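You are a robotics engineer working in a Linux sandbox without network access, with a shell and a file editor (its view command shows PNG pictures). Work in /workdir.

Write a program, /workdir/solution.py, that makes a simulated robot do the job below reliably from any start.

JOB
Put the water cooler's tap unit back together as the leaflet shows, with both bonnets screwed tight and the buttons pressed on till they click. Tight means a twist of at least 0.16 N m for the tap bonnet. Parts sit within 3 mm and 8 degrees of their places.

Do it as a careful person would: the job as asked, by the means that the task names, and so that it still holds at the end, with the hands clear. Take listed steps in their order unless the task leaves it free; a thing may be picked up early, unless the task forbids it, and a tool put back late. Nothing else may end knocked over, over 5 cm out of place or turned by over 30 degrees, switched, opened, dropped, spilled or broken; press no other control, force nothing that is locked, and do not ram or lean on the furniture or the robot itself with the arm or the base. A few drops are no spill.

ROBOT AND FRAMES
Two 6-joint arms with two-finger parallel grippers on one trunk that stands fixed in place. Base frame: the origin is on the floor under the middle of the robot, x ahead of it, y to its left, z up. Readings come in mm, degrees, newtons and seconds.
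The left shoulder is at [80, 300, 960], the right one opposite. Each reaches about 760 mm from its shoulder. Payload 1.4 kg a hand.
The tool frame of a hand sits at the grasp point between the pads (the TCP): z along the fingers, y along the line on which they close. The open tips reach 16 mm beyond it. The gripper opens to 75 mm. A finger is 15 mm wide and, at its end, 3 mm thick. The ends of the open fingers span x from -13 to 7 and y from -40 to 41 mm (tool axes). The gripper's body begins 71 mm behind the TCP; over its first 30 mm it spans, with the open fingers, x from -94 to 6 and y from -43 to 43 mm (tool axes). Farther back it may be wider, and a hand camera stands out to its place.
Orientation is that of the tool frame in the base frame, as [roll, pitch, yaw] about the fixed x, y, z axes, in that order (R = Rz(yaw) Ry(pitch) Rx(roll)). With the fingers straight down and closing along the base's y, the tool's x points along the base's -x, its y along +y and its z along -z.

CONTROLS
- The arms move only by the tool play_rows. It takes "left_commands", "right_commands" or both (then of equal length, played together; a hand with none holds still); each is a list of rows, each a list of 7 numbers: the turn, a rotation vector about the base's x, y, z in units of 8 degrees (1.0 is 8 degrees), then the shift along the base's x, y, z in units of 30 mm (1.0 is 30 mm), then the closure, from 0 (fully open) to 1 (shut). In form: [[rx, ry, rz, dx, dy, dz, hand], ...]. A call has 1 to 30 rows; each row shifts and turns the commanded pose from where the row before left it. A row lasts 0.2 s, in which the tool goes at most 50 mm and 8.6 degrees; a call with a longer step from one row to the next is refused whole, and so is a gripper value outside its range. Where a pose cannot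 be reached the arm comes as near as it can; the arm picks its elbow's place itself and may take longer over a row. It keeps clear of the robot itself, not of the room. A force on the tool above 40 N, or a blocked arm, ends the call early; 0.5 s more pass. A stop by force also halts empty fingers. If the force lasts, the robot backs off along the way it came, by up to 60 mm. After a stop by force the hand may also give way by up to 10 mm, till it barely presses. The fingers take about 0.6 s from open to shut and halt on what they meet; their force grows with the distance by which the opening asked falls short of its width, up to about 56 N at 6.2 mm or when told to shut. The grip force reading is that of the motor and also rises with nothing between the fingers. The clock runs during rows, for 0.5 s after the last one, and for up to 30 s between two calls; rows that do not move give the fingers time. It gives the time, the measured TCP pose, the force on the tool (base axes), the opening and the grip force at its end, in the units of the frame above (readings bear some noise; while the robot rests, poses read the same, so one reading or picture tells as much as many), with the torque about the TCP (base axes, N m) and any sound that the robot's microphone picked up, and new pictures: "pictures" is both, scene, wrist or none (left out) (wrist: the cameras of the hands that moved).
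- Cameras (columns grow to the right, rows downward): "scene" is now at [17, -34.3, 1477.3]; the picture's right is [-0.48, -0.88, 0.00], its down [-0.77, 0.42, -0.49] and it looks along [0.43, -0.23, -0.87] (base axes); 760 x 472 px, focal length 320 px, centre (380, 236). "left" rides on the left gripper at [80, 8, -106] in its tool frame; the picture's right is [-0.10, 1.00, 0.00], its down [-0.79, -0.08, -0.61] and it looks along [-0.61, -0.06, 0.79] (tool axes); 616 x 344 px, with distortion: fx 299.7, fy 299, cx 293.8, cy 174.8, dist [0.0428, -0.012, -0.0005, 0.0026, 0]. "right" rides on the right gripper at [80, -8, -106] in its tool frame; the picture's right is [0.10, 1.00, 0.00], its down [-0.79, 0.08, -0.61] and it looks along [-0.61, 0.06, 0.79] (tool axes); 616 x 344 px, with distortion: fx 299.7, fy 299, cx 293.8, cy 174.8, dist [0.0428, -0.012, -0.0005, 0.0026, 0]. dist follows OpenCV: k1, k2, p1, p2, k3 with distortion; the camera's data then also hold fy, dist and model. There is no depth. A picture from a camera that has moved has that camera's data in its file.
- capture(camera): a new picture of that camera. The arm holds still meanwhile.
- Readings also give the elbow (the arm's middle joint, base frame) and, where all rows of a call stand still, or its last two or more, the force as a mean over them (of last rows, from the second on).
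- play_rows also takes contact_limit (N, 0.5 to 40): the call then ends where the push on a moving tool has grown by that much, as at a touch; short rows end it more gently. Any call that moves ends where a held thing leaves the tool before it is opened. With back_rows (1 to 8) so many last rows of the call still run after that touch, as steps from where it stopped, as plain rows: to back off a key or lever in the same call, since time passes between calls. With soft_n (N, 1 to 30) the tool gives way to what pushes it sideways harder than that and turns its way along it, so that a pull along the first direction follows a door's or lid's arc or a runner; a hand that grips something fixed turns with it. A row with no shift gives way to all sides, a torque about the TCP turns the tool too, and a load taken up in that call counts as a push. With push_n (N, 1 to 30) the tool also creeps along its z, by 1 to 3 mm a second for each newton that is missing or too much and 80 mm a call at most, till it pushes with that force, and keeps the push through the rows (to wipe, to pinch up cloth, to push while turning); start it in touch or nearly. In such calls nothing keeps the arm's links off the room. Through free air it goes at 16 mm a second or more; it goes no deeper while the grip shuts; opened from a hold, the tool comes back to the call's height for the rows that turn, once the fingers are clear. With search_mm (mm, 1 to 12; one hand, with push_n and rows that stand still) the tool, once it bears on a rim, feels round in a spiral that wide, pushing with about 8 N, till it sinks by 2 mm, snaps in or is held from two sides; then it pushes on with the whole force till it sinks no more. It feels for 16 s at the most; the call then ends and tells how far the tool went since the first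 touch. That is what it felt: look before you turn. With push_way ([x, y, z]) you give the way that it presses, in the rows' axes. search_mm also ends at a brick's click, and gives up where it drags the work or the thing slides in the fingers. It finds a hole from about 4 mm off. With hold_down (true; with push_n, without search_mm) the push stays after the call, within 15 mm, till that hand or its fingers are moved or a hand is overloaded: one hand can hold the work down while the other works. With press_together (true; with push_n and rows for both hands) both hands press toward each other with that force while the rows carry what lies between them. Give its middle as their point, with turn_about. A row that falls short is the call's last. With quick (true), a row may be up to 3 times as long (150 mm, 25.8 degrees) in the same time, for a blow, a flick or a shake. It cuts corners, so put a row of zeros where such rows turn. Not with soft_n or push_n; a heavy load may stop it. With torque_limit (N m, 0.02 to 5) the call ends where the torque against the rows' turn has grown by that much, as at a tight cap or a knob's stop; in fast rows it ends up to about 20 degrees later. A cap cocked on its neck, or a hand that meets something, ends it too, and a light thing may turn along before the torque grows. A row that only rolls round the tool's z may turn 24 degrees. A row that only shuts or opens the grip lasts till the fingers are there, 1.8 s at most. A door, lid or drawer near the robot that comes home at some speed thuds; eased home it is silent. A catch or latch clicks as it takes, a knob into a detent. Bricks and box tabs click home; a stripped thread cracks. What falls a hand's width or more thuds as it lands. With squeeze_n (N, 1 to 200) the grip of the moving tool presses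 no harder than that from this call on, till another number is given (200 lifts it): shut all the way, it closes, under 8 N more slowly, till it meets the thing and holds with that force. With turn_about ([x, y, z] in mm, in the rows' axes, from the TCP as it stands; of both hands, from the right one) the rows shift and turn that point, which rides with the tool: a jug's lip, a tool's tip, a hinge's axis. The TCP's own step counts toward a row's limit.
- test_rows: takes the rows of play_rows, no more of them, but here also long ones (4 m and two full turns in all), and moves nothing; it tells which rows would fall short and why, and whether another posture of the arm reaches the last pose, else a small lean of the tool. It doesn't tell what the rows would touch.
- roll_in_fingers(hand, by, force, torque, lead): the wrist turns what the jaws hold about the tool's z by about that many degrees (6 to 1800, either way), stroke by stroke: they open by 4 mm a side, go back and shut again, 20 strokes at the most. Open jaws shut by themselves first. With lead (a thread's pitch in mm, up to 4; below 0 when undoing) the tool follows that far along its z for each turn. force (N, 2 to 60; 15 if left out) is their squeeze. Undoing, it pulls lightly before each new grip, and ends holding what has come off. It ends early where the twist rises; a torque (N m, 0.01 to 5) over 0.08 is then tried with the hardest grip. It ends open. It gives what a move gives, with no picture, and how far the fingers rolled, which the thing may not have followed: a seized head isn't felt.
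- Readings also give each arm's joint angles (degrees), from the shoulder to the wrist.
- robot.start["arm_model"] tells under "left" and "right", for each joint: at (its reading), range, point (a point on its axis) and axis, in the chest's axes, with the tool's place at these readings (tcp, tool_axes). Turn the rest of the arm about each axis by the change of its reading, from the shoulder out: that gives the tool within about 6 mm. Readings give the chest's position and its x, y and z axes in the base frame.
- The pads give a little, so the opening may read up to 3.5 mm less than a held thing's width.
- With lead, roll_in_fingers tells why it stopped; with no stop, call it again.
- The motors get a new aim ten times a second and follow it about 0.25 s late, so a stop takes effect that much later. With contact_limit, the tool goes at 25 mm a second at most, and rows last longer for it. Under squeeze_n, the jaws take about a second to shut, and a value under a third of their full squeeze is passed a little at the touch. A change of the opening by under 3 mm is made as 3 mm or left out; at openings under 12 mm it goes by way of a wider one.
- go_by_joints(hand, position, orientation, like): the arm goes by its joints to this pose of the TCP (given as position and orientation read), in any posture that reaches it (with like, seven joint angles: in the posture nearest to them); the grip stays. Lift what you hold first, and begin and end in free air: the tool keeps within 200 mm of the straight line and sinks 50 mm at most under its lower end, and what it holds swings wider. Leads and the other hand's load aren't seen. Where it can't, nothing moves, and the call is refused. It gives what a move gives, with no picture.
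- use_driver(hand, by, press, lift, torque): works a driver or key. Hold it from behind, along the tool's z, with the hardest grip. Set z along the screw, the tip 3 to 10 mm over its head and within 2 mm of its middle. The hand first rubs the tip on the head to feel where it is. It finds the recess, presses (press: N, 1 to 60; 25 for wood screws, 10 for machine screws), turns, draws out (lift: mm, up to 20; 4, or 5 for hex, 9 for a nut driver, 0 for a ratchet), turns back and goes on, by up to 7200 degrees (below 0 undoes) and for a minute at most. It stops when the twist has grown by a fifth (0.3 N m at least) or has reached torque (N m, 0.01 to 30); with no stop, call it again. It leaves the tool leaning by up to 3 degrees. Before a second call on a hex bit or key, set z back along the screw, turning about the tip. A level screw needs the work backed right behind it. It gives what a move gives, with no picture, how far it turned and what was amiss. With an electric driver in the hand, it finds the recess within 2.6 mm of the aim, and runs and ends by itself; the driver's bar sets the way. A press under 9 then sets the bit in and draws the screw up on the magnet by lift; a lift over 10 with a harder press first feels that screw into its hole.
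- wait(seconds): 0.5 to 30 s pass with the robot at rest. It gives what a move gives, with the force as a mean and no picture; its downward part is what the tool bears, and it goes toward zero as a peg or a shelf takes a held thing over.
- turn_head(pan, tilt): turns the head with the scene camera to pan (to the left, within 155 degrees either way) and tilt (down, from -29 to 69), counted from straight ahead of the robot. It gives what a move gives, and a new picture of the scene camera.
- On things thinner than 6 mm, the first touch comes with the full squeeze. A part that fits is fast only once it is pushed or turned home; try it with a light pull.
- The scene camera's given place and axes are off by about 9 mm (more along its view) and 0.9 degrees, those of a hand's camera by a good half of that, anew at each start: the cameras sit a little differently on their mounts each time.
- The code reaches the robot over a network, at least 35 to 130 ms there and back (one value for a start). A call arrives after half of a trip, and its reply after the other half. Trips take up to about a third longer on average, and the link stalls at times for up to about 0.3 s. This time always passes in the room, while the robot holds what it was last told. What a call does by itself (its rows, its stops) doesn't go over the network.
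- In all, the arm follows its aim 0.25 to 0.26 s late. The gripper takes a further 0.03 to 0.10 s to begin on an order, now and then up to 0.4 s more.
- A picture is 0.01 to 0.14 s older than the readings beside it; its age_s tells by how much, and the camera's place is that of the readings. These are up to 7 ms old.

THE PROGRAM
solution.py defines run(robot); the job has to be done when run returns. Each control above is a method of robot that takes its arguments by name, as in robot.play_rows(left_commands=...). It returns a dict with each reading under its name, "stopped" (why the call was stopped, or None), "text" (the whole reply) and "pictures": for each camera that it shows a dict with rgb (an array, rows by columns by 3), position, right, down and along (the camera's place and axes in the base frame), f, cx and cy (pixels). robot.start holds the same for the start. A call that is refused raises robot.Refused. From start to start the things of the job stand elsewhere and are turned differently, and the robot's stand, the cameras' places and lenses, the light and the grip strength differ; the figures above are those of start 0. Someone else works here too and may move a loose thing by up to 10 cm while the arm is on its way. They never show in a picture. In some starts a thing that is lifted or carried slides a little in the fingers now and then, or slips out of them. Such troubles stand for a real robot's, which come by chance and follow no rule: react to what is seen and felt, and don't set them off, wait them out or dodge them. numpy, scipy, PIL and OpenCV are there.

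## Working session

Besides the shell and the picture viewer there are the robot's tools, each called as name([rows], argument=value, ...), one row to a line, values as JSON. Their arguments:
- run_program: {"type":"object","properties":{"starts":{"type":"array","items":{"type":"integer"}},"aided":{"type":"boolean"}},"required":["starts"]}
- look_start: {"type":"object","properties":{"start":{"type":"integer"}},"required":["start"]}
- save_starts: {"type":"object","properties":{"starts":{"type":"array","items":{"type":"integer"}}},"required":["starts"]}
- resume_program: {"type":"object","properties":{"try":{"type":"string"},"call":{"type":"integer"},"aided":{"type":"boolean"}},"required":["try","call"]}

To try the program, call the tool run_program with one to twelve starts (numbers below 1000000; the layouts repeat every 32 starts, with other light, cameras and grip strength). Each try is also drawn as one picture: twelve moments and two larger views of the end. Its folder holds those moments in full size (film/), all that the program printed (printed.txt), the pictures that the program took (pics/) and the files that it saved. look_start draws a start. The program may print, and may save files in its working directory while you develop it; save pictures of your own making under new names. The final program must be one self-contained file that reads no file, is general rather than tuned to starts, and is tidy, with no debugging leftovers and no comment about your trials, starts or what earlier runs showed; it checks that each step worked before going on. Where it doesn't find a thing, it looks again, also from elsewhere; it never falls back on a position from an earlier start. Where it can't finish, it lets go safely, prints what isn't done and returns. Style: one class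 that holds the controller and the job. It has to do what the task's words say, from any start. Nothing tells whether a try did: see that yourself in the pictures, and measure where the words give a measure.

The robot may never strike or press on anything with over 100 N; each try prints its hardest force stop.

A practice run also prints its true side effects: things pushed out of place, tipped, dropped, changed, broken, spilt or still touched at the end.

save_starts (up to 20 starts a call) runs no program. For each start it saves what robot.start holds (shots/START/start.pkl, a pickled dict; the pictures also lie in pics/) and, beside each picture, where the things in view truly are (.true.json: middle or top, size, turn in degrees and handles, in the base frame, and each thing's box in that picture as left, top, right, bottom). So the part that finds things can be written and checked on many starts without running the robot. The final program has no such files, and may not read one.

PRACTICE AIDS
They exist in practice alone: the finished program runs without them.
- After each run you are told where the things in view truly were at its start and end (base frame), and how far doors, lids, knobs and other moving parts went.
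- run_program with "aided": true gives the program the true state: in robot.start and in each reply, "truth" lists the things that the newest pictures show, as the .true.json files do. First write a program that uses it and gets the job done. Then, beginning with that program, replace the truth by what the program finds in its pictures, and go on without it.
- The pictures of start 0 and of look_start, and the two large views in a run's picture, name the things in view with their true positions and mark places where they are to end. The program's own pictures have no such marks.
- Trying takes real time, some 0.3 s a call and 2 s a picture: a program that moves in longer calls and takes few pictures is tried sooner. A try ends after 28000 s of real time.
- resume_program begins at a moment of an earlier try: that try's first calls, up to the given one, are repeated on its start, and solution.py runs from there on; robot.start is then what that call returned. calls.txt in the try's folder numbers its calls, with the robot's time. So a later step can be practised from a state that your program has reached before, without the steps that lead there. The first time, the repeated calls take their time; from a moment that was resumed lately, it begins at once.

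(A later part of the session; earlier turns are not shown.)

```bash
cd /workdir && cat src/c_see.py
```

```text
class TapUnitJob:
    """Controller and job. One Kalman filter holds the arms' errors and every thing's pose."""

    # ------------------------------------------------------------ what is known

    def set_up_beliefs(self, start):
        self.state, self.doubt, self.things = np.zeros(0), np.zeros((0, 0)), []
        self.head = self.add_thing('head', None, None, np.eye(4), [0] * 7)
        self.eye = self.add_thing('scene', None, self.head, np.eye(4), [0.8 * DEG] * 3 + [7, 7, 10, 0.006])
        self.add_thing('plate', MOUNT_PLATE, None, np.eye(4), [0] * 7)
        self.mat = self.add_thing('mat', MAT, None, shift(390, 0, TABLE), [0] * 7)
        self.unit = self.add_thing('unit', UNIT, self.mat, np.eye(4), [0] * 7)
        for frame, corners in SURROUNDINGS:
            self.things.append(SimpleNamespace(name='room', model=shape([corners]), parent=self.mat, frame=frame,
                                               known=True, states=self.head.states, arm=False))
        self.hands = [self.add_hand(name, side, start) for name, side in zip(HANDS, (1, -1))]

    def add_states(self, spreads):
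        first, count = len(self.state), len(spreads)
        self.state = np.r_[self.state, np.zeros(count)]
        self.doubt = np.pad(self.doubt, (0, count))
        self.doubt[first:, first:] = np.diag(np.square(spreads))
        return np.arange(first, first + count)

    def add_thing(self, name, model, parent, frame, spreads):
        """Its states: turn and shift in the parent's axes, and the error of its size or lens."""
        thing = SimpleNamespace(name=name, model=model, parent=parent, frame=frame, known=model is not None,
                                states=self.add_states(spreads), arm=False)
        self.things.append(thing)
        return thing

    def add_hand(self, name, side, start):
        """Its states: a fixed error of each joint's reading, then one that drifts with the posture."""
        hand = SimpleNamespace(name=name, side=side, base=np.array([60, 300 * side, 960.0]), arm=True,
                               states=self.add_states([2.2 * DEG] * 6 + list(DRIFT)), held=None)
        reading = self.tool_reading(hand, start)
        hand.joints, hand.opening = backward(hand.base, reading), start[name + '_opening']
        mount = inverse(reading) @ camera_pose(start['pictures'][name])
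        hand.mount = mount
        hand.camera = self.add_thing(name, None, hand, mount, [0.5 * DEG] * 3 + [4, 4, 5.5, 0.004])
        hand.fingers = [self.add_thing('finger', model, hand, np.eye(4), [0, 0, 0, 0, 0.15, 0, 0])
                        for model in FINGERS]
        for model in (PALM, STALK):
            self.add_thing('body', model, hand, np.eye(4), [0] * 7)
        self.note_posture(hand, reading, hand.opening)
        return hand

    @staticmethod
    def tool_reading(hand, reply):
        axes = Rotation.from_euler('xyz', reply[hand.name + '_orientation'], degrees=True).as_matrix()
        return pose(axes, reply[hand.name + '_position'])

    def note_posture(self, hand, reading, opening):
        joints = backward(hand.base, reading)
        if np.isnan(joints).any():
            joints = hand.joints
        moved = np.abs(joints - hand.joints)
        keep = np.exp(-np.linalg.norm(moved) / (60 * DEG) - 0.04 * np.minimum(moved / (0.3 * DEG), 1))
        drift = hand.states[6:]
        self.state[drift] *= keep
        self.doubt[drift] *= keep[:, None]
        self.doubt[:, drift] *= keep
        self.doubt[drift, drift] += (1 - keep ** 2) * DRIFT ** 2
        hand.joints, hand.opening = joints, opening
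        for finger, side in zip(hand.fingers, (1, -1)):
            finger.frame = shift(y=side * opening / 2)

    def joint_error(self, hand):
        return self.state[hand.states].reshape(2, 6).sum(0)

    def true_joints(self, hand):
        return hand.joints + self.joint_error(hand)

    def where(self, thing):
        if thing is None:
            return np.eye(4)
        if thing.arm:
            return forward(thing.base, self.true_joints(thing))[-1]
        return self.where(thing.parent) @ self.local(thing)

    def local(self, thing):
        change = self.state[thing.states]
        return pose(turn(change[:3]) @ thing.frame, thing.frame[:3, 3] + change[3:6])

    def twists(self, thing):
        """How a thing's true pose changes with the states."""
        if thing is None:
            return np.zeros((6, len(self.state)))
        if thing.arm:
            out = self.twists(None)
            out[:, thing.states] = np.tile(joint_twists(forward(thing.base, self.true_joints(thing)), 0), 2)
            return out
        out, axes = self.twists(thing.parent), self.where(thing.parent)[:3, :3]
        out[:3, thing.states[:3]] = out[3:, thing.states[3:6]] = axes
        out[3:, thing.states[:3]] = skew(self.where(thing)[:3, 3]) @ axes
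        return out

    def put(self, thing, parent, frame, turns, shifts, about=None):
        """Believe afresh that a thing is at this world pose and rides with this parent."""
        thing.parent, thing.frame, thing.known = parent, inverse(self.where(parent)) @ frame, True
        self.state[thing.states] = self.doubt[thing.states] = self.doubt[:, thing.states] = 0
        self.loosen(thing, turns, shifts, about)

    def loosen(self, thing, turns, shifts, about=None):
        """Adds doubt: turns in degrees about a point, and shifts, both in the parent's frame."""
        spread = np.eye(6)
        if about is not None:
            spread[3:, :3] = skew(about - self.local(thing)[:3, 3])
        spread = spread * np.r_[np.ones(3) * turns * DEG, np.ones(3) * shifts]
        self.doubt[np.ix_(thing.states[:6], thing.states[:6])] += spread @ spread.T

    # ------------------------------------------------------------ fitting models to pictures

    def open_view(self, name, picture):
        if name == 'scene':
            camera, self.head.frame = self.eye, camera_pose(picture)
        else:
            hand = self.hands[HANDS.index(name)]
            camera = hand.camera
            self.note_posture(hand, camera_pose(picture) @ inverse(hand.mount), hand.opening)
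        return SimpleNamespace(camera=camera, rgb=picture['rgb'], given=lens_of(picture),
                               image=edge_image(picture['rgb']), maps={})

    def lens(self, view):
        zoom = 1 + self.state[view.camera.states[6]]
        return SimpleNamespace(**{**vars(view.given), 'focal': view.given.focal * zoom})

    def pixels(self, view, points):
        local = carry(inverse(self.where(view.camera)), np.reshape(points, (-1, 3)))
        return np.where(local[:, 2:] > 15, project(self.lens(view), local), -100)

    def covered(self, view, points, owner=None):
        """Which world points lie behind a known thing or an arm."""
        eye, out = self.where(view.camera)[:3, 3], np.zeros(len(points), bool)
        for thing in self.things:
            if thing.known and not (thing.model is STALK and thing.parent is view.camera.parent):
                back = inverse(self.where(thing))
                margin = -0.25 if thing is owner else 0.8
                out[~out] = hidden(thing.model.walls, carry(back, eye), carry(back, points[~out]), margin)
        for hand in self.hands:
            if view.camera is not hand.camera:
                rays, centres = (eye - points)[:, None], arm_balls(forward(hand.base, self.true_joints(hand)))
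                along = (((centres - points[:, None]) * rays).sum(2) / (rays ** 2).sum(2)).clip(0, 1)
                miss = np.linalg.norm(points[:, None] + along[..., None] * rays - centres, axis=2)
                out |= (miss < ARM_BALLS[:, 4]).any(1)
        return out

    def trace(self, view, thing):
        """Edge points of a thing that the picture should show."""
        frame, lens = self.where(thing), self.lens(view)
        placed = inverse(self.where(view.camera)) @ frame
        marks = outline(thing.model, lens, placed, 2.5 if thing.model.radius < 80 else 4.0)
        points = carry(frame, marks.points)
        marks = subset(marks, in_picture(lens, self.pixels(view, points), 4) & (points[:, 2] > TABLE - 3))
        return subset(marks, ~self.covered(view, carry(frame, marks.points), thing))

    def linearise(self, view, group, traces):
        """Pixels and normals of traced edges, and how they move: pixels = rates @ gains @ states."""
        camera, lens, own = self.where(view.camera), self.lens(view), self.twists(view.camera)
        pixels, normals, rates, gains = [], [], [], []
        for number, (thing, marks) in enumerate(zip(group, traces)):
            frame = self.where(thing)
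            swell = (marks.points - thing.model.middle) @ frame[:3, :3].T / thing.model.radius
            points = carry(frame, marks.points) + swell * self.state[thing.states[6]]
            here, moves = self.pixels(view, points), pixel_rates(lens, camera, points)
            normal = unit(self.pixels(view, points + 0.1 * marks.way @ frame[:3, :3].T) - here)[:, ::-1] * [1, -1]
            rate = np.zeros((len(points), 2, 8 * len(group)))
            rate[:, :, 8 * number:8 * number + 8] = np.dstack([moves, moves[..., 3:] @ swell[..., None], here - lens.centre])
            gain = np.vstack([self.twists(thing) - own, np.zeros((2, len(self.state)))])
            gain[6, thing.states[6]] = gain[7, view.camera.states[6]] = 1
            for pile, item in zip((pixels, normals, rates, gains), (here, normal, rate, gain)):
                pile.append(item)
        return [np.concatenate(pile) for pile in (pixels, normals, rates, gains)]

    def blurred_maps(self, view, blur):
        if not view.maps:
            view.maps[0] = edge_maps(view.image)
        if blur not in view.maps:
            view.maps[blur] = np.array([(cv2.GaussianBlur(m, (0, 0), blur) - cv2.blur(m, (8 * blur + 1,) * 2))
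                                        * np.sqrt(blur) for m in view.maps[0]])
        return view.maps[blur]

    def search(self, view, group, traces):
        """Anneal random guesses over all that the doubt allows; gives the best change of state."""
        pixels, normals, rates, gains = self.linearise(view, group, traces)
        some = np.linspace(0, len(pixels) - 1, min(len(pixels), 220)).astype(int)
        pixels, rates = pixels[some], rates[some]
        bins = np.round(np.arctan2(normals[some, 1], normals[some, 0]) * 8 / np.pi).astype(int) % 8
        values, vectors = np.linalg.eigh(self.doubt)
        root = vectors * np.sqrt(values.clip(0))
        moves, sizes, ways = np.linalg.svd(rates.reshape(2 * len(pixels), -1) @ gains @ root, full_matrices=False)
        count = min(int((sizes > 0.8 * np.sqrt(len(pixels))).sum()), 8)
        if not count:
            return 0
        moves, spread = (moves * sizes)[:, :count].T.astype(np.float32), sizes[:count] / np.sqrt(len(pixels))
        random = np.random.default_rng(0)
        guesses = 1.2 * random.standard_normal((int(np.clip(60 * np.prod(spread.clip(1.5) / 1.5), 400, 8000)), count))
        for blur in (4, 4, 2, 2, 1, 1, 1)[0 if spread[0] > 6 else 2:]:
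            spots = (pixels + 0.5 + (guesses @ moves).reshape(len(guesses), -1, 2)).astype(int).clip(0, view.given.size - 1)
            merit = self.blurred_maps(view, blur)[bins, spots[..., 1], spots[..., 0]].mean(1)
            best = guesses[np.argsort(0.002 * (guesses ** 2).sum(1) - merit)[:15 * blur]]
            step = np.minimum(0.6 * blur / spread, 0.6)
            guesses = np.vstack([best, np.repeat(best, 20, 0) + step * random.standard_normal((20 * len(best), count))])
        return root @ ways[:count].T @ best[0]

    def fit(self, view, group, need=0.55):
        """Match things to a picture; learn from it if the share of edges found reaches need."""
        traces = [self.trace(view, thing) for thing in group]
        if sum(len(marks.points) for marks in traces) < 12:
            return None
        sizes = [thing.states[6] for thing in group]
        self.state[sizes] = self.doubt[sizes] = self.doubt[:, sizes] = 0
        self.doubt[sizes, sizes] = 0.25 ** 2
        prior = self.state.copy()
        self.state += self.search(view, group, traces)
        for reach in (3.0, 2.0, 1.6):
            if reach > 2:
                traces = [self.trace(view, thing) for thing in group]
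            pixels, normals, rates, gains = self.linearise(view, group, traces)
            if len(pixels) < 12:
                self.state = prior
                return None
            offsets, strength = find_edges(view.image, pixels, normals, reach)
            rates, spread = np.einsum('na,nak->nk', normals, rates), self.doubt @ gains.T
            wanted, left = offsets + rates @ gains @ (self.state - prior), offsets
            counts = np.array([len(marks.points) for marks in traces])
            trust = strength ** 4 / (strength ** 4 + 2.5 ** 4) / 0.5 ** 2 / np.repeat(1 + counts / 30, counts)
            for scale in (reach / 2, reach / 3, reach / 3):
                weighted = rates.T * trust / (1 + (left / scale) ** 2) ** 2
                gain = spread @ np.linalg.inv(np.eye(len(gains)) + weighted @ rates @ gains @ spread)
                self.state = prior + gain @ weighted @ wanted
                left = wanted - rates @ gains @ (self.state - prior)
        support = np.mean((np.abs(left) < 0.8) & (strength > 1.6))
        self.report_fit(view, group, pixels, normals, offsets, left, strength, support)
        if support < need:
            self.state = prior
        else:
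            self.doubt -= gain @ weighted @ rates @ spread.T
            self.doubt = (self.doubt + self.doubt.T) / 2
        return support

    def report_fit(self, *details):
        pass
```

```bash
cd /workdir && cat src/d_move.py src/e_find.py src/e_plan.py src/f_job.py
```

```text
    # ------------------------------------------------------------ room to move

    def obstacles(self, hand, without=()):
        """All that this hand's arm must not touch."""
        boxes = [bounds(self.where(self.mat), TABLE_TOP), bounds(np.eye(4), HEAD_POST)]
        for thing in self.things:
            if thing.known and thing.parent is not hand and not any(thing is other for other in without):
                frame = self.where(thing)
                boxes += [bounds(frame, piece.corners) for piece in thing.model.walls]
        other = self.other(hand)
        for centre, radius in zip(arm_balls(forward(other.base, self.true_joints(other))), ARM_BALLS[:, 4]):
            boxes.append(bounds(shift(*centre), lathe((radius, -radius), (radius, radius), sides=4)))
        return np.array(boxes)

    def other(self, hand):
        return self.hands[hand is self.hands[0]]

    def hand_points(self, opening, load=None, grasp=None):
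        """Surface of the hand and its load in the tool's frame, each point with the room it needs."""
        tip, rest, palm = self.skins['hand']
        finger = np.vstack([tip, rest]) + [0, opening / 2, 0, 0]
        points = [finger, finger * [1, -1, 1, 1], palm]
        if load is not None:
            surface = carry(self.local(load) if grasp is None else grasp, self.skins[load.kind])
            points.append(np.pad(surface, ((0, 0), (0, 1))))
        return np.vstack(points)

    def clearance(self, hand, joints, points, obstacles, enough=40.0):
        frames = forward(hand.base, joints)
        arm = (distances(obstacles, arm_balls(frames)[3:]) - ARM_BALLS[3:, 4]).min()
        middle = (points[:, :3].min(0) + points[:, :3].max(0)) / 2
        size = np.linalg.norm(points[:, :3] - middle, axis=1).max()
        near = distances(obstacles, carry(frames[-1], [middle]))[:, 0] < size + enough
        if arm < 0 or not near.any():
            return min(arm, enough)
        return min(arm, enough, (distances(obstacles[near], carry(frames[-1], points[:, :3])) - points[:, 3]).min())

    def reach(self, hand, frame):
        """True joint angles for a tool pose, or None."""
        joints = backward(hand.base, frame)
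        return joints if slack(joints - self.joint_error(hand)) > 0 else None

    def way_is_free(self, hand, start, goal, points, obstacles, margins):
        """Walks a straight line of joint angles in strides that the clearance allows."""
        sweep = max(np.abs(goal - start) @ [750, 750, 500, 320, 250, 130], 1)
        share = 0
        while share < 1:
            need = min(margins[0] + 0.08 * share * sweep, margins[1] + 0.08 * (1 - share) * sweep, 22)
            room = self.clearance(hand, start + share * (goal - start), points, obstacles, 70)
            if room < need:
                return False
            share += max(1.5 * (room - need), 12) / sweep
        return True

    def find_way(self, hand, goal):
        """Corners of a free way from the present joint angles to the goal, or None."""
        start, obstacles = self.true_joints(hand), self.obstacles(hand)
        points, random = self.hand_points(hand.opening, hand.held), np.random.default_rng(1)
        ends = [self.clearance(hand, joints, points, obstacles) - 3 for joints in (start, goal)]
        if self.way_is_free(hand, start, goal, points, obstacles, ends):
            return [goal]
        trees = [[([start], ends[0])], [([goal], ends[1])]]
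        for attempt in range(800):
            mine, theirs = trees[attempt % 2], trees[1 - attempt % 2]
            path, margin = mine[random.integers(len(mine)) if attempt > 20 else 0]
            if attempt // 2 % 2:
                via = path[-1] + random.uniform(0, 0.7) * (theirs[0][0][0] - path[-1])
                via += random.normal([0, -14, -8, 0, 0, 0], [12, 14, 14, 20, 12, 15]) * DEG * random.uniform(0.3, 1.6)
            else:
                step = random.normal([-50, 0, 55], [45, 35, 55]) * random.uniform(0.5, 1.6)
                via = backward(hand.base, shift(*step) @ forward(hand.base, path[-1])[-1])
            if (slack(via - self.joint_error(hand)) < DEG or self.clearance(hand, via, points, obstacles) < 25
                    or not self.way_is_free(hand, path[-1], via, points, obstacles, (margin, 22))):
                continue
            mine.append((path + [via], 22))
            for rest, last in sorted(theirs, key=lambda node: len(node[0]) + np.linalg.norm(node[0][-1] - via))[:4]:
                if self.way_is_free(hand, via, rest[-1], points, obstacles, (22, last)):
                    way = path + [via] + rest[::-1]
                    return (way[::-1] if attempt % 2 else way)[1:]
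        return None

    # ------------------------------------------------------------ moving

    def set_up_motion(self, start):
        def padded(points, room):
            return np.pad(points, ((0, 0), (0, 1)), constant_values=room)

        tip, *rest = FINGERS[0].pieces
        self.skins = {kind: skin(model.walls, 10 if model.radius > 50 else 6) for kind, model in SHAPES.items()}
        self.skins['hand'] = padded(skin([tip], 4), 0), padded(skin(rest, 10), 1), padded(skin(PALM.pieces + STALK.pieces, 12), 2)
        for hand in self.hands:
            hand.command, hand.closure = self.tool_reading(hand, start), 0.0
            hand.sag, hand.friction = np.zeros(6), FRICTION.copy()
        self.reply = start

    def take_reply(self, reply):
        self.reply = reply
        for hand in self.hands:
            self.note_posture(hand, self.tool_reading(hand, reply), reply[hand.name + '_opening'])
        return reply

    def play(self, hand, aims, **options):
        """Sends joint aims as rows. Returns whether all of them ran."""
        steps, last = [], backward(hand.base, hand.command)
        for aim in aims:
            count = int(np.nan_to_num(np.abs(aim - last) @ [750, 750, 500, 250, 200, 320]) / 100) + 1
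            steps += list(np.linspace(np.where(np.isnan(last), aim, last), aim, count + 1)[1:])
            last = aim
        rows = []
        for aim in steps:
            frame = forward(hand.base, aim)[-1]
            row = np.r_[rotation_vector(frame @ inverse(hand.command)) / DEG / 8, (frame - hand.command)[:3, 3] / 30]
            parts = int(max(np.linalg.norm(row[:3]), np.linalg.norm(row[3:]) / 1.5)) + 1
            rows += [[*map(float, row / parts), hand.closure]] * parts
            hand.command = frame
        self.sounds = ''
        for first in range(0, len(rows), 30):
            reply = self.take_reply(self.robot.play_rows(**{hand.name + '_commands': rows[first:first + 30]}, **options))
            self.sounds += str(reply.get('heard', ''))
            if reply['stopped'] or 'commanded pose is now' in reply['text'] or 'out of reach' in reply['text']:
                hand.command = self.tool_reading(hand, reply)
                return False
        return True

    def follow(self, hand, path, learn=0.4, force=None, **options):
        """Runs along true joint angles, leading each joint by its friction and by the force wanted."""
        path = np.array([self.true_joints(hand), *path])
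        steps = np.diff(path, axis=0)
        way = np.tanh(steps / (0.03 * DEG)) * (np.ptp(path, axis=0) > 0.1 * DEG)
        aims = path[1:] - self.joint_error(hand) + hand.sag + way * hand.friction
        if force is not None:
            aims += force * np.linspace(0, 1, len(aims) + 1)[1:, None]
        aims = aims.clip(JOINT_LOW - 2 * DEG, JOINT_HIGH + 2 * DEG)
        done = self.play(hand, aims, **options)
        if done and learn:
            lag = aims[-1] - hand.joints - hand.sag - way[-1] * hand.friction
            lag = lag.clip(-DEG, DEG) * (np.abs(way[-1]) > 0.9)
            hand.sag += learn * lag
            hand.friction = (hand.friction + 0.12 * lag * way[-1]).clip(0.4 * FRICTION, 2.2 * FRICTION)
        return done

    def travel(self, hand, frame):
        """Goes to a tool pose by a free way. Returns whether it got there."""
        goal = self.reach(hand, frame)
        way = None if goal is None else self.find_way(hand, goal)
        if way is None:
            return False
        path, last = [], self.true_joints(hand)
        for corner in way:
            count = int(np.abs(corner - last) @ [750, 750, 500, 250, 200, 320] / (45 if hand.held else 70)) + 2
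            eased = (1 - np.cos(np.linspace(0, np.pi, count + 1)[1:, None])) / 2
            path, last = path + list(last + (0.6 * eased + 0.4 * np.linspace(0, 1, count + 1)[1:, None]) * (corner - last)), corner
        return self.follow(hand, path, learn=0.6)

    def line(self, hand, goal, start=None, about=(0, 0, 0), stride=6.0):
        """Joint angles along a straight line of a point on the tool."""
        start = self.where(hand) if start is None else start
        first, last = carry(start, about), carry(goal, about)
        spin = rotation_vector(goal @ inverse(start))
        count = int(max(np.linalg.norm(last - first), 90 * np.linalg.norm(spin)) / stride) + 1
        return [backward(hand.base, pose(turn(share * spin) @ start, first + share * (last - first))
                         @ shift(*-np.array(about))) for share in np.linspace(0, 1, count + 1)[1:]]

    def glide(self, hand, goal, about=(0, 0, 0), stride=6.0, **options):
        path = self.line(hand, goal, about=about, stride=stride)
        return not np.isnan(path).any() and self.follow(hand, path, **options)

    def miss(self, hand, goal, about):
        here = self.where(hand)
        return np.r_[rotation_vector(goal @ inverse(here)), carry(goal, about) - carry(here, about)]

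    def nudge(self, hand, goal, about, allowed, **options):
        """Small move with as few joints as will do, since each joint that slips adds its own error."""
        joints, scale = self.true_joints(hand), np.array(allowed) * [DEG, DEG, DEG, 1, 1, 1]
        frames = forward(hand.base, joints)
        rates = joint_twists(frames, carry(frames[-1], about)) / scale[:, None]
        wanted, options_by_cost = self.miss(hand, goal, about) / scale, []
        for pattern in range(1, 64):
            used = pattern >> np.arange(6) & 1 > 0
            step = np.zeros(6)
            step[used] = np.linalg.lstsq(rates[:, used], wanted, rcond=1e-4)[0]
            scatter = used * np.where(np.abs(step) < 0.25 * DEG, 0.17, 0.12) * DEG
            cost = ((rates @ step - wanted) ** 2).sum() + ((rates * scatter) ** 2).sum()
            options_by_cost.append((cost + 100 * (slack(hand.joints + step) < -DEG), pattern, step))
        step = min(options_by_cost)[2]
        count = int(np.linalg.norm(wanted[3:] * scale[3:]) / 5) + 1
        return self.follow(hand, joints + np.linspace(0, 1, count + 1)[1:, None] * step, **options)

    def settle(self, hand, goal, about=(0, 0, 0), allowed=(1, 1, 1.5, 0.7, 0.7, 1), tries=8):
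        """Nudges till the tool's turn (degrees) and a point's place miss by no more than allowed."""
        scale = np.array(allowed) * [DEG, DEG, DEG, 1, 1, 1]
        for attempt in range(tries + 1):
            miss = np.abs(self.miss(hand, goal, about) / scale).max()
            if miss < 1 + 0.06 * attempt:
                return True
            if attempt == tries or not self.nudge(hand, goal, about, allowed):
                return False

    def set_opening(self, hand, opening, **options):
        hand.closure = float(np.clip(1 - opening / 75, 0, 1))
        rows = [[0.0] * 6 + [hand.closure]] * 2
        return self.take_reply(self.robot.play_rows(**{hand.name + '_commands': rows}, **options))

    def look(self, camera):
        return self.open_view(camera.name, self.robot.capture(camera=camera.name)['pictures'][camera.name])

    def viewpoints(self, hand, target, distance, leans, swings, rolls=(0,)):
        """Tool poses within reach that show the target just clear of the fingers, with the line of sight."""
        camera = self.local(hand.camera)
        ray = camera[:3, :3] @ unit(np.array([0, -0.18, 1]))
        for lean, swing, roll in product(leans, swings, rolls):
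            axes = tool_axes(azimuth(target - hand.base) + swing * DEG, lean * DEG, roll * DEG)
            frame = pose(axes, target - carry(axes, camera[:3, 3] + distance * ray))
            joints = self.reach(hand, frame)
            if joints is not None:
                yield frame, joints, carry(axes, ray)

    # ------------------------------------------------------------ finding things

    def find_mat(self, view):
        """Places the mat where its outline holds the most teal. Returns whether its edges fit there."""
        x, y = np.mgrid[0:1000:4, -800:800:4]
        pixels = self.pixels(view, np.dstack([x, y, np.full(x.shape, TABLE)])).reshape(*x.shape, 2)
        red, green, blue = np.moveaxis(sample(np.log(view.rgb.astype(np.float32) + 5), pixels), -1, 0)
        teal = (green - red > 0.2) & (np.abs(blue - green) < 0.6 * (green - red))
        size = np.ptp(MAT.corners, axis=0)[1::-1] / 4
        score = cv2.blur(teal.astype(np.float32), tuple(size.round().astype(int)), borderType=cv2.BORDER_CONSTANT)
        best = np.unravel_index(score.argmax(), x.shape)
        frame = shift(x[best] - MAT.middle[0], y[best], TABLE)
        self.put(self.mat, None, frame, (0, 0, 0.05), (12, 12, 0))
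        self.put(self.unit, self.mat, frame, (0, 0, 0.5), (2, 2, 0))
        return score.max() > 0.3 and (self.fit(view, [self.unit, self.mat]) or 0) > 0.55

    # ------------------------------------------------------------ choosing grasps

    def rate_pose(self, hand, frame, opening, obstacles):
        """How much room and reach a tool pose leaves; None where it has too little."""
        joints = self.reach(hand, frame)
        spare = -1 if joints is None else slack(joints - self.joint_error(hand)) / DEG
        if spare < 2:
            return None
        points = self.hand_points(opening)
        tips = points[:, 3] == 0
        body = self.clearance(hand, joints, points[~tips], obstacles, 14)
        tip = self.clearance(hand, joints, points[tips], obstacles, 4) if body > 1 else 0
        if tip < 0.5:
            return None
        return tip + 2 * np.sqrt(body) + 1.5 * np.sqrt(min(spare, 16)) - 1.5 * joints[4] ** 2 - 0.5 * joints[5] ** 2

    def best_spin(self, hand, part, frame, hold, opening, rise, obstacles):
        """Best of the equal poses of a part at a place, for a grasp: its rating and that pose."""
        spins = (0, 180) if part.model.radius > 50 else range(0, 360, 10)
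        best = None
        for spin in spins:
            spun = frame @ turn(Z * spin * DEG)
            rating = self.rate_pose(hand, spun @ hold, opening, obstacles)
            if rating is not None and (best is None or rating > best[0]):
                if self.rate_pose(hand, shift(z=rise) @ spun @ hold, opening, obstacles) is not None:
                    best = rating, spun
        return best

    def seat(self, kind, side):
        """A part's final pose in the unit's frame."""
        return shift(0, side * TAP_SPACING, SEATS[kind][0])

    def open_width(self, grasp, gap):
        return min(grasp.width + 2 * gap, 75)

    def ways_to_take(self, part, frame):
        """Rating and spun pose by hand and grasp, for a part that lies at frame."""
        ways = {}
        for hand in self.hands:
            obstacles = self.obstacles(hand, [part])
            for number, grasp in enumerate(GRASPS[part.kind]):
                best = self.best_spin(hand, part, frame, grasp.hold, self.open_width(grasp, 5), 15, obstacles)
                if best:
                    ways[hand.name, number] = best
        return ways

    def ways_to_seat(self, part, side):
        """The same for its seat. What goes under the taps may be brought with its far side raised."""
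        ways, home = {}, self.where(self.unit) @ self.seat(part.kind, side)
        edge, rise = part.model.corners[:, 0].max(), SEATS[part.kind][1] + 5
        for hand in self.hands:
            obstacles = self.obstacles(hand, [part])
            for tilt in (0, 6, 12, 18, 25) if part.kind in TRAY_KINDS else (0,):
                frame = home @ shift(-edge) @ turn(-Y * tilt * DEG) @ shift(edge)
                for number, grasp in enumerate(GRASPS[part.kind]):
                    best = self.best_spin(hand, part, frame, grasp.hold, self.open_width(grasp, 3), rise, obstacles)
                    if best and best[0] - tilt / 4 > ways.get((hand.name, number), (-99,))[0]:
                        ways[hand.name, number] = best[0] - tilt / 4, best[1]
        return ways

    def best_move(self, part, sources, targets):
        """The carry that suits both ends best, or None."""
        moves = []
        for name, number in sources.keys() & targets.keys():
            (first, source), (last, target) = sources[name, number], targets[name, number]
            grasp = GRASPS[part.kind][number]
            moves.append(SimpleNamespace(
                part=part, hand=self.hands[HANDS.index(name)], grasp=grasp, target=target,
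                spin=inverse(self.where(part)) @ source,
                rating=min(first, last) + 0.2 * (first + last) + grasp.merit))
        return max(moves, key=lambda move: move.rating, default=None)

    # ------------------------------------------------------------ looking

    def park(self, hand):
        frame = pose(tool_axes(hand.side * 40 * DEG, 10 * DEG), [280, hand.side * 480, 1040])
        return np.abs(self.miss(hand, frame, PAD)[3:]).max() < 25 or self.travel(hand, frame)

    def assembly(self):
        return [self.unit] + [part for part in self.parts if part.parent is self.unit]

    def study(self, hand, *groups):
        """Takes a picture, finds the camera's place by the unit and mat, then fits each group."""
        view = self.look(hand.camera)
        if hand.opening > 4 and not hand.held:
            self.fit(view, hand.fingers)
        self.fit(view, [self.unit, self.mat], 0.45)
        return [self.fit(view, group, 0.45) or 0 for group in groups]

    def observe(self, hand, target, across):
        """Brings a hand's camera to where it sees the target, as squarely to across as it can."""
        obstacles, points, options = self.obstacles(hand), self.hand_points(hand.opening), []
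        for distance in (220, 290, 370):
            for frame, joints, ray in self.viewpoints(hand, target, distance, range(0, 61, 12), range(-60, 61, 15)):
                if slack(joints - self.joint_error(hand)) > 3 * DEG:
                    options.append(((1 - (ray @ across) ** 2) * np.hypot(*ray[:2]) ** 0.5 / distance ** 0.7, frame, joints))
        for _, frame, joints in sorted(options, key=lambda option: -option[0]):
            eye = (frame @ self.local(hand.camera))[:3, 3]
            sight = np.linspace(eye, target, 60)[:-8]
            if (distances(obstacles, sight).min() > 4 and self.clearance(hand, joints, points, obstacles) > 30
                    and self.travel(hand, frame)):
                return True
        return False

    # ------------------------------------------------------------ handling

    def way_out(self, frame):
        return unit(Z - frame[:3, 2])

    def take(self, move):
        """Picks up a part. Returns whether the hand holds it as planned."""
        hand, part, grasp = move.hand, move.part, move.grasp

        def goal(distance):
            frame = self.where(part) @ move.spin @ grasp.hold
            return shift(*distance * self.way_out(frame)) @ frame

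        self.set_opening(hand, min(grasp.width + 30, 75))
        if not self.travel(hand, goal(75)):
            return False
        self.loosen(part, 0, (2, 2, 0))
        print('   seen', self.study(hand, [part]))
        self.glide(hand, goal(30))
        print('   seen', self.study(hand, [part]))
        self.set_opening(hand, self.open_width(grasp, 5))
        self.glide(hand, goal(8))
        print('   seen', self.study(hand, [part]))
        self.settle(hand, goal(0), PAD, (1.5, 1.5, 1.5, 0.8, 0.8, 0.8), 5)
        print('   miss', self.miss(hand, goal(0), PAD) * [57, 57, 57, 1, 1, 1])
        self.set_opening(hand, 0, squeeze_n=SQUEEZE[part.kind])
        self.set_opening(hand, 0)
        print('   grip', hand.opening, self.reply[hand.name + '_finger_force'])
        off = inverse(self.where(hand)) @ goal(0)
        settled = pose(turn(Y * rotation_vector(off)[1]), carry(off, PAD) * [1, 0, 1]) @ shift(*-PAD)
        self.put(part, hand, self.where(hand) @ settled @ inverse(grasp.hold), (0.7, 1.5, 0.7), (0.6, 0.25, 0.6), PAD)
        hand.held = part
        self.glide(hand, shift(z=45) @ self.where(hand))
        print('   held', self.study(hand, [part]), hand.opening, rotation_vector(self.local(part) @ grasp.hold) / DEG, carry(self.local(part) @ grasp.hold, PAD) - PAD)
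        return True

    def tool_for(self, hand, frame):
        return frame @ inverse(self.local(hand.held))

    def press(self, hand, force, point, **options):
        """Pushes down at a point of the tool by bending the soft joints, then lets up."""
        joints = self.true_joints(hand)
        frames = forward(hand.base, joints)
        bend = joint_twists(frames, carry(frames[-1], point))[3:].T @ force / STIFFNESS
        return self.follow(hand, [joints] * 8, learn=0, force=bend, **options)
```

```bash
cd /workdir && cat dev/x_dev.py dev/x_e1.py dev/surv.py dev/lib.py dev/om.py dev/build.py dev/layouts.py
```

```text
import pickle,time,os,sys,traceback
np.set_printoptions(precision=2,suppress=True,linewidth=200,legacy='1.25')
NAMES={'drip pan':'pan','drip float':'float','drip grille':'grille','tap seal':'seal','tap plunger':'plunger','tap spring':'spring','tap bonnet':'bonnet','blue tap button':'blue','grey tap button':'grey','cooler tap unit':'unit'}
class Wrap:
    def __init__(s,robot,n=0): s.r=robot; s.start=robot.start; s.Refused=robot.Refused; s.n=n; s.truth=list(robot.start.get('truth',[])); s.log=[]; s.last=robot.start
    def __getattr__(s,k):
        f=getattr(s.r,k)
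        def g(**a):
            r=f(**a); s.n+=1
            if r.get('truth') and r.get('pictures'): s.truth=r['truth']
            if 'time_s' in r: s.last=r
            s.log.append((s.n,k,{q:v for q,v in a.items() if 'commands' not in q},{q:v for q,v in r.items() if q not in('pictures','arm_model')}))
            odd=[l for l in r.get('text','').split('\n') if l and not l.startswith(('left','right','time_s','chest','head pan','taken','truth','stops so far'))]
            if odd and k!='capture': print('      #%d'%s.n,' | '.join(odd)[:300])
            return r
        return g
class Dev(TapUnitJob):
    fits=None; shots=None; note=''
    def open_view(s,name,picture):
        v=super().open_view(name,picture); v.fits=[]; v.n=s.robot.n if hasattr(s,'robot') else 0; v.note=s.note
        if s.shots is None: s.shots=[]
        s.flush(); s.shots.append(v)
        if KEEP: pickle.dump(dict(name=name,picture=picture,job=s.freeze(),truth=s.robot.truth,note=s.note),open('v%04d.pkl'%v.n,'wb'))
        return v
    def flush(s,keep=2):
        if not keep: pickle.dump(s.robot.log,open('log.pkl','wb'))
        while s.shots and len(s.shots)>keep:
            v=s.shots.pop(0); g=235/max(60,np.percentile(v.rgb,99))
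            im=cv2.resize(np.clip(v.rgb*float(g),0,255).astype(np.uint8),None,fx=2,fy=2,interpolation=cv2.INTER_CUBIC)
            for pixels,normals,offsets,left,strength,ok in v.fits:
                for p,n,o,l,st in zip(pixels,normals,offsets,left,strength):
                    c=(0,255,0) if abs(l)<.8 and st>1.6 else (255,0,255) if st>1.6 else (255,160,0)
                    u=((p+n*(o-l)+.5)*2-.5); cv2.circle(im,tuple((u*8).astype(int).tolist()),7,c,-1,cv2.LINE_AA,3)
            if v.camera.name!='scene': im=np.ascontiguousarray(im[::-1,::-1])
            cv2.putText(im,'%d %s %s %s'%(v.n,v.camera.name,v.note,' '.join(f[-1] for f in v.fits))[:110],(6,24),0,.7,(255,255,0),2)
            cv2.imwrite('o%04d.jpg'%v.n,im[...,::-1],[1,88])
    def report_fit(s,view,group,pixels,normals,offsets,left,strength,support):
        view.fits.append((pixels,normals,offsets,left,strength,'%s:%.2f'%(group[0].name[:4],support)))
    def freeze(s):
        return pickle.dumps({k:v for k,v in vars(s).items() if k not in('robot','shots','reply','skins')})
    def checkpoint(s,tag):
        open('ck_%s.pkl'%tag,'wb').write(pickle.dumps((s.robot.n,s.freeze()))); print('CHECKPOINT',tag,'call',s.robot.n,'t',s.robot.last.get('time_s'))
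    def sd(s,thing,rel=None,at=(0,0,0)):
        J=s.twists(thing)-s.twists(rel); p=carry(s.where(thing),at); J=np.vstack([J[:3]/DEG,J[3:]-skew(p)@J[:3]]); return np.sqrt(np.diag(J@s.doubt@J.T).clip(0))
def truth_frame(t):
    k=NAMES[t['name']]; c=np.array(t['centre'],float); yaw=t.get('yaw',0)*DEG
    if k=='unit': return shift(c[0]-16.5,c[1],740)
    if k=='bonnet' and abs(t.get('tilt',0))>45: return shift(*c)@turn(Z*yaw)@turn(-Y*np.pi/2)@shift(z=-23)
    return shift(c[0],c[1],t['foot_top_z'][0])@turn(Z*(yaw+np.pi/2)*(k in('pan','grille')))
KEEP=False
def remodel(j):
    for t in j.things:
        if t.name=='body': t.model=STALK if t.model.corners[:,0].max()>50 else PALM
        elif t.name=='unit': t.model=UNIT
        elif hasattr(t,'kind'): t.model=SHAPES[t.kind]
def thaw(robot,run,tag):
    import glob
    n,b=pickle.loads(open(glob.glob('/workdir/runs/%s*/ck_%s.pkl'%(run,tag))[0],'rb').read()); j=Dev.__new__(Dev); j.robot=Wrap(robot,n); vars(j).update(pickle.loads(b))
    hands=j.hands; j.hands=[]; j.set_up_motion(robot.start); j.hands=hands; remodel(j)
    return j
def aided_setup(robot):
    j=Dev(); j.robot=Wrap(robot); j.set_up_beliefs(robot.start); j.set_up_motion(robot.start); j.parts=[]
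    T={t['name']:t for t in robot.start['truth']}; g=T['drip grille']['centre']; O=shift(g[0]+175-16.5,g[1]+105,740)
    j.unit=j.add_thing('unit',UNIT,None,O,[0,0,1*DEG,3,3,0,0]); j.mat=j.add_thing('mat',MAT,None,O,[0,0,.05*DEG,1,1,0,0])
    for h in j.hands: j.park(h)
    r=j.robot.turn_head(pan=0,tilt=58); v=j.open_view('scene',r['pictures']['scene']); print('scene',j.fit(v,[j.unit,j.mat]))
    for t in j.robot.truth:
        k=NAMES.get(t['name'],'unit')
        if k=='unit': continue
        kind='button' if k in('blue','grey') else k
        p=j.add_thing(k,SHAPES[kind],None,truth_frame(t),[0,0,1*DEG*(k in('pan','grille','bonnet')),1,1,0,.2]); p.kind=kind; j.parts.append(p)
    for h in j.hands:
        for lean,sw,d in((0,0,380),(35,-20,330),(35,25,330),(55,0,230)):
            for f,q,ray in j.viewpoints(h,carry(O,[0,0,100]),d,[lean],[sw]):
                if j.clearance(h,q,j.hand_points(75),j.obstacles(h))>25 and j.travel(h,f): j.study(h,*[[p] for p in j.parts])
        j.park(h); print(h.name,'joint err',j.joint_error(h)/DEG,'mount',j.state[h.camera.states]*[57,57,57,1,1,1,100],'sd',j.sd(h,j.unit))
    print('unit',j.where(j.unit)[:3,3]-O[:3,3],[p.name for p in j.parts])
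    return j
def show(j,h,tag,goal=None,about=PAD):
    r=j.reply; print('   ',tag,'' if goal is None else j.miss(h,goal,about)*[57.3,57.3,57.3,1,1,1],'F',np.array(r[h.name+'_force']),'T',np.array(r[h.name+'_torque']),'op',r[h.name+'_opening'],r[h.name+'_finger_force'])
def in_unit(j,p):
    F=inverse(j.where(j.unit))@j.where(p); return 'in unit',F[:3,3],'axis',F[:2,2]/DEG,'yaw %.1f'%(azimuth(F[:3,0])/DEG),'sd',j.sd(p,j.unit)
def replay(run,n):
    import glob
    d=pickle.load(open(glob.glob('/workdir/runs/%s*/v%04d.pkl'%(run,n))[0],'rb')); j=Dev.__new__(Dev); vars(j).update(pickle.loads(d['job']))
    remodel(j)
    if d['name']!='scene': cam=j.hands[HANDS.index(d['name'])].camera
    else: cam=j.eye
    pic=d['picture']; v=SimpleNamespace(camera=cam,rgb=pic['rgb'],given=lens_of(pic),image=edge_image(pic['rgb']),maps={},fits=[])
    return j,v,d

def fetch(j,kind,side,part=None):
    for h in j.hands: j.park(h)
    loose=[p for p in j.parts if p.kind==kind and p.parent is None and (kind!='button' or (p.name=='blue')==(side>0))]; j.note=kind
    ms=[j.best_move(p,j.ways_to_take(p,j.where(p)),j.ways_to_seat(p,side)) for p in loose]
    m=max([m for m in ms if m],key=lambda m:m.rating); print(kind,m.hand.name,m.grasp.lean,'rating %.1f'%m.rating)
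    m.rel=inverse(j.where(j.unit))@m.target; m.side=side; j.take(m); j.move=m; return m
def both(j,m,tag=''):
    print('   own ',tag,np.array(j.study(m.hand,[m.part])),*in_unit(j,m.part)); print('   obs ',tag,np.array(j.study(j.other(m.hand),[m.part])),*in_unit(j,m.part))
def goal_of(j,m,z): return j.tool_for(m.hand,j.where(j.unit)@shift(z=z)@m.rel)
def hover(j,m,allowed=(1.5,1.5,5,.4,.4,1.2)):
    h=m.hand; part=m.part; depth=SEATS[part.kind][1]; foot=lambda: j.local(part)[:3,3]
    print('   travel',j.travel(h,goal_of(j,m,depth+30))); j.study(h,[part]); j.glide(h,goal_of(j,m,depth+8))
    print('   observer',j.observe(j.other(h),carry(j.where(j.unit)@m.rel,[0,0,depth]),unit(carry(j.where(h),PAD)-j.where(h.camera)[:3,3])))
    for k in range(2):
        both(j,m); j.settle(h,goal_of(j,m,depth+3),foot(),allowed); show(j,h,'above',goal_of(j,m,depth+3),foot())
def down(j,m,zs,allowed=(2,2,5,.5,.5,1)):
    for z in zs:
        foot=j.local(m.part)[:3,3]; j.nudge(m.hand,goal_of(j,m,z),foot,allowed,learn=0); show(j,m.hand,'z%d'%z,goal_of(j,m,z),foot)
def let_go(j,m,gap=5,dz=3):
    h=m.hand; part=m.part; before=j.where(h); spun=inverse(j.where(j.unit))@j.where(part)
    j.put(part,j.unit,j.where(j.unit)@j.seat(part.kind,m.side)@turn(Z*np.round(azimuth(spun[:3,0])/np.pi)*np.pi),(1.5,1.5,.5),(.5,.5,dz)); h.held=None
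    j.set_opening(h,j.open_width(m.grasp,gap)); show(j,h,'opened',before)
    j.glide(h,shift(*45*j.way_out(j.where(h)))@j.where(h)); both(j,m,'done')
def twist(j,m,angle,step=8,force=0,**o):
    h=m.hand; axis=j.where(j.unit)@j.seat('bonnet',m.side); start=j.where(h); n=int(abs(angle)/step+.99)
    path=[backward(h.base,axis@turn(Z*a*DEG)@inverse(axis)@start) for a in np.linspace(0,angle,n+1)[1:]]
    fr=forward(h.base,path[-1]); bend=joint_twists(fr,axis[:3,3])[3:].T@(-Z*force)/STIFFNESS
    return j.follow(h,path,learn=0,force=bend,**o)
KEEP=True
def run(robot):
    t0=time.time(); log=[]
    j=Dev(); j.robot=Wrap(robot); j.set_up_beliefs(robot.start); j.set_up_motion(robot.start); j.parts=[]
    O=shift(393,-20,740)
    j.unit=j.add_thing('unit',UNIT,None,O,[0]*7); j.mat=j.add_thing('mat',MAT,None,O,[0]*7)
    print([j.park(h) for h in j.hands])
    r=j.robot.turn_head(pan=0,tilt=58)
    v=j.open_view('scene',r['pictures']['scene']); print('scene',j.find_mat(v),v.fits[-1][-1])
    for h in j.hands:
        for x,y,z in ((-60,60,60),(-150,120,0),(-130,300,0),(70,290,0),(0,130,40)):
            target=carry(j.where(j.mat),[x,y*h.side,z]); P=j.hand_points(75); ob=j.obstacles(h); best=[]
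            for d in (300,340,380):
                for f,q,ray in j.viewpoints(h,target,d,range(-24,50,8),range(-30,31,15)):
                    if slack(q-j.joint_error(h))>4*DEG and f[2,3]>880 and j.clearance(h,q,P,ob)>35: best.append((abs(-ray[2]-(.6 if z else 1))+abs(d-320)/600+.1*abs(q[5]),f,ray,d))
            if not best: print('none',h.name,x,y); continue
            _,f,ray,d=min(best,key=lambda b:b[0]); ok=j.travel(h,f)
            v=j.look(h.camera); s=[j.fit(v,h.fingers),j.fit(v,[j.unit,j.mat],.45)]; log.append((h.name,x,y,ok,ray,d,s))
        j.park(h)
    open('survey.txt','w').write('\n'.join(map(str,log))); j.checkpoint('survey'); j.flush(0); print(t0%10000,time.time()%10000,time.process_time())
import glob,re
def truth_of(n):
    blk=open('/workdir/all_starts.txt').read().split('== ')[n%32+1].split('\n')[1:]; T=[]
    for l in blk:
        if '[' not in l: continue
        name=l[:l.index('[')].strip(); v=[float(x) for x in re.findall(r'-?\d+\.?\d*',l[l.index('['):])]
        if name in NAMES: T.append(dict(name=name,centre=v[:3],yaw=v[6],tilt=v[7],foot_top_z=v[8:10]))
    U=[t for t in T if t['name']=='cooler tap unit']; g=[t for t in T if t['name']=='drip grille']
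    O=truth_frame(U[0]) if U else shift(g[0]['centre'][0]+158.5,g[0]['centre'][1]+105,740)
    return O,[(NAMES[t['name']],inverse(O)@truth_frame(t)) for t in T if t['name']!='cooler tap unit']
def survey_views(d):
    """replays the pictures of a survey run through a fresh job"""
    n=int(d.split('start')[-1]); F=sorted(glob.glob(d+'/v*.pkl')); D=[pickle.load(open(f,'rb')) for f in F]
    old=pickle.loads(D[0]['job']); st={'pictures':{}}
    for h in old['hands']:
        T=forward(h.base,h.joints)[-1]; C=T@h.mount; st[h.name+'_position']=T[:3,3]; st[h.name+'_orientation']=Rotation.from_matrix(T[:3,:3]).as_euler('xyz',degrees=True); st[h.name+'_opening']=75
        st['pictures'][h.name]=dict(position=C[:3,3],right=C[:3,0],down=C[:3,1],along=C[:3,2])
    class R: start=st; Refused=Exception
    j=Dev(); j.robot=Wrap(R); j.set_up_beliefs(st); j.set_up_motion(st); j.flush=lambda *a:0; j.freeze=None
    def gen():
        for e in D:
            for h,o in zip(j.hands,pickle.loads(e['job'])['hands']): j.note_posture(h,forward(o.base,o.joints)[-1],o.opening)
            v=j.open_view(e['name'],e['picture'])
            if e['name']=='scene': j.find_mat(v)
            else: j.fit(v,v.camera.parent.fingers); j.fit(v,[j.unit,j.mat],.45)
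            yield v
    return j,gen(),truth_of(n)
import sys,pickle,time
sys.path.insert(0,'/workdir/dev')
from mont import load,mont,bright
import numpy as np
np.set_printoptions(precision=2,suppress=True,linewidth=220)
def source(*names): return ''.join(open('/workdir/src/'+n+'.py').read() for n in names)
def overlay(view,fits,sc=2,flip=True):
    import cv2
    im=cv2.resize(bright(view.rgb),None,fx=sc,fy=sc,interpolation=cv2.INTER_CUBIC)
    for pixels,normals,offsets,left,strength in fits:
        for p,n,o,l,s in zip(pixels,normals,offsets,left,strength):
            c=(0,255,0) if abs(l)<.8 and s>1.6 else (255,0,255) if s>1.6 else (255,160,0)
            u=((p+n*(o-l)+.5)*sc-.5); cv2.circle(im,tuple((u*8).astype(int).tolist()),8 if sc<3 else 12,c,-1,cv2.LINE_AA,3)
    return np.ascontiguousarray(im[::-1,::-1]) if flip and view.camera.name!='scene' else im
def plot(Y,w=1500,h=300,labels=None,lim=None,grid=0.5):
    import cv2
    Y=np.array(Y,float); im=np.full((h,w,3),255,np.uint8); lo,hi=lim or (np.nanmin(Y),np.nanmax(Y))
    fy=lambda v:int(h-14-(v-lo)/(hi-lo+1e-9)*(h-24)); fx=lambda i:int(40+i*(w-50)/max(1,len(Y)-1))
    for g in np.arange(np.ceil(lo/grid)*grid,hi,grid): cv2.line(im,(40,fy(g)),(w,fy(g)),(210,210,210),1); cv2.putText(im,f'{g:.1f}',(2,fy(g)+4),0,.4,(0,0,0),1)
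    C=[(255,0,0),(0,160,0),(0,0,255),(230,160,0),(200,0,200),(0,190,190),(0,0,0)]
    for k in range(Y.shape[1]):
        P=np.array([(fx(i),fy(v)) for i,v in enumerate(Y[:,k])]); cv2.polylines(im,[P],False,C[k%7],1,cv2.LINE_AA)
        for p in P: cv2.circle(im,tuple(p.tolist()),2,C[k%7],-1)
    for i,l in enumerate(labels or []): cv2.putText(im,l,(fx(i)-3,h-2),0,.4,(0,0,0),1)
    return im
def job_source(*extra):
    import os
    return source(*[n for n in ['a_geom','b_models','c_see','d_move','e_find','e_plan','f_job'] if os.path.exists(f'/workdir/src/{n}.py')])+'\n'+''.join(open('/workdir/dev/'+e+'.py').read() for e in ('x_dev',)+extra)
"""montage of overlay jpgs: om.py run 'n1,n2,...|a:b' cols scale [crop x0,y0,x1,y1]"""
import sys,glob,cv2,numpy as np
run=glob.glob('/workdir/runs/'+sys.argv[1]+'*')[0]; F=sorted(glob.glob(run+'/o*.jpg')); N=[int(f[-8:-4]) for f in F]
a=sys.argv[2]
if ':' in a: lo,hi=[int(v) for v in a.split(':')]; sel=[f for f,n in zip(F,N) if lo<=n<=hi]
else: sel=[F[N.index(int(v))] for v in a.split(',') if v]
cols=int(sys.argv[3]) if len(sys.argv)>3 else 3; sc=float(sys.argv[4]) if len(sys.argv)>4 else .4
ims=[]
for f in sel:
    im=cv2.imread(f)
    if len(sys.argv)>5:
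        x0,y0,x1,y1=[int(v) for v in sys.argv[5].split(',')]; im=im[y0:y1,x0:x1].copy(); cv2.putText(im,f[-8:-4],(4,22),0,.7,(0,255,255),2)
    ims.append(cv2.resize(im,None,fx=sc,fy=sc,interpolation=cv2.INTER_AREA if sc<1 else cv2.INTER_CUBIC))
h=max(i.shape[0] for i in ims); w=max(i.shape[1] for i in ims); W=np.zeros((-(-len(ims)//cols)*h,cols*w,3),np.uint8)
for k,i in enumerate(ims): W[k//cols*h:k//cols*h+i.shape[0],k%cols*w:k%cols*w+i.shape[1]]=i
cv2.imwrite('/tmp/a.png',W); print(N if len(N)<60 else len(N),W.shape)
import sys
names=['a_geom','b_models','c_see','d_move','e_find','e_plan','f_job']
import os
s=''.join(open(f'/workdir/src/{n}.py').read() for n in names if os.path.exists(f'/workdir/src/{n}.py'))
for t in sys.argv[1:]: s+='\n\n'+open(f'/workdir/dev/{t}.py').read()
open('/workdir/solution.py','w').write(s); compile(s,'solution.py','exec'); print(len(s.split('\n')),'lines')
def layout(n):
    """job with true beliefs for layout n"""
    st=pickle.load(open('/workdir/shots/%d/start.pkl'%n,'rb'))
    class R: start=st; Refused=Exception
    j=Dev(); j.robot=Wrap(R); j.set_up_beliefs(st); j.set_up_motion(st)
    blk=open('/workdir/all_starts.txt').read().split('== ')[n+1].split('\n')[1:]; T=[]
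    for l in blk:
        if '[' not in l: continue
        name=l[:l.index('[')].strip(); import re; v=[float(x) for x in re.findall(r'-?\d+\.?\d*',l[l.index('['):])]
        if name in NAMES: T.append(dict(name=name,centre=v[:3],yaw=v[6],tilt=v[7],foot_top_z=v[8:10]))
    U=[t for t in T if t['name']=='cooler tap unit']; g=[t for t in T if t['name']=='drip grille']
    O=truth_frame(U[0]) if U else shift(g[0]['centre'][0]+158.5,g[0]['centre'][1]+105,740)
    j.unit=j.add_thing('unit',UNIT,None,O,[0]*7); j.mat=j.add_thing('mat',MAT,None,O,[0]*7); j.parts=[]
    for t in T:
        k=NAMES[t['name']]
        if k=='unit': continue
        kind='button' if k in('blue','grey') else k
        p=j.add_thing(k,SHAPES[kind],None,truth_frame(t),[0]*7); p.kind=kind; j.parts.append(p)
    for h in j.hands: j.note_posture(h,pose(tool_axes(h.side*40*DEG,10*DEG),[280,h.side*480,1040]),75)
    return j
```

```bash
cd /workdir && export OMP_NUM_THREADS=1 OPENBLAS_NUM_THREADS=1; ls runs | tail -22; cat runs/022_start31*/survey.txt | cut -c1-160; rm -f /tmp/a.png; python3 dev/om.py 022_start31 0:200 3 0.4; nproc
```

```text
019_start8
020_start8
021_start0
021_start10
021_start13
021_start17
021_start18
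021_start2
021_start23
021_start26
021_start29
021_start31
021_start4
021_start7
022_start0
022_start10
022_start18
022_start26
022_start29
022_start31
022_start4
022_start7
('left', -60, 60, True, array([ 0.57, -0.53, -0.62]), 300, [0.958974358974359, 0.9067245119305857])
('left', -150, 120, True, array([ 0.32, -0.35, -0.88]), 300, [0.9644670050761421, 0.9604743083003953])
('left', -130, 300, True, array([ 0.31, -0.15, -0.94]), 300, [0.949238578680203, 0.9404761904761905])
('left', 70, 290, True, array([ 0.56, -0.18, -0.81]), 300, [0.9746192893401016, 0.9536423841059603])
('left', 0, 130, True, array([ 0.65, -0.45, -0.61]), 300, [0.9847715736040609, 0.8916083916083916])
('right', -60, 60, True, array([ 0.74,  0.26, -0.62]), 300, [0.9692982456140351, 0.49353448275862066])
('right', -150, 120, True, array([ 0.31,  0.1 , -0.94]), 300, [0.9547511312217195, 0.6264150943396226])
('right', -130, 300, True, array([ 0.32, -0.06, -0.94]), 300, [0.9592760180995475, 0.6])
('right', 70, 290, True, array([ 0.57, -0.07, -0.82]), 300, [0.9727272727272728, 0.18115942028985507])
('right', 0, 130, True, array([ 0.77,  0.13, -0.63]), 300, [0.990909090909091, 0.5157384987893463])
[3, 5, 7, 9, 11, 13, 16, 18, 20, 22, 24] (1512, 1824, 3)
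1
```

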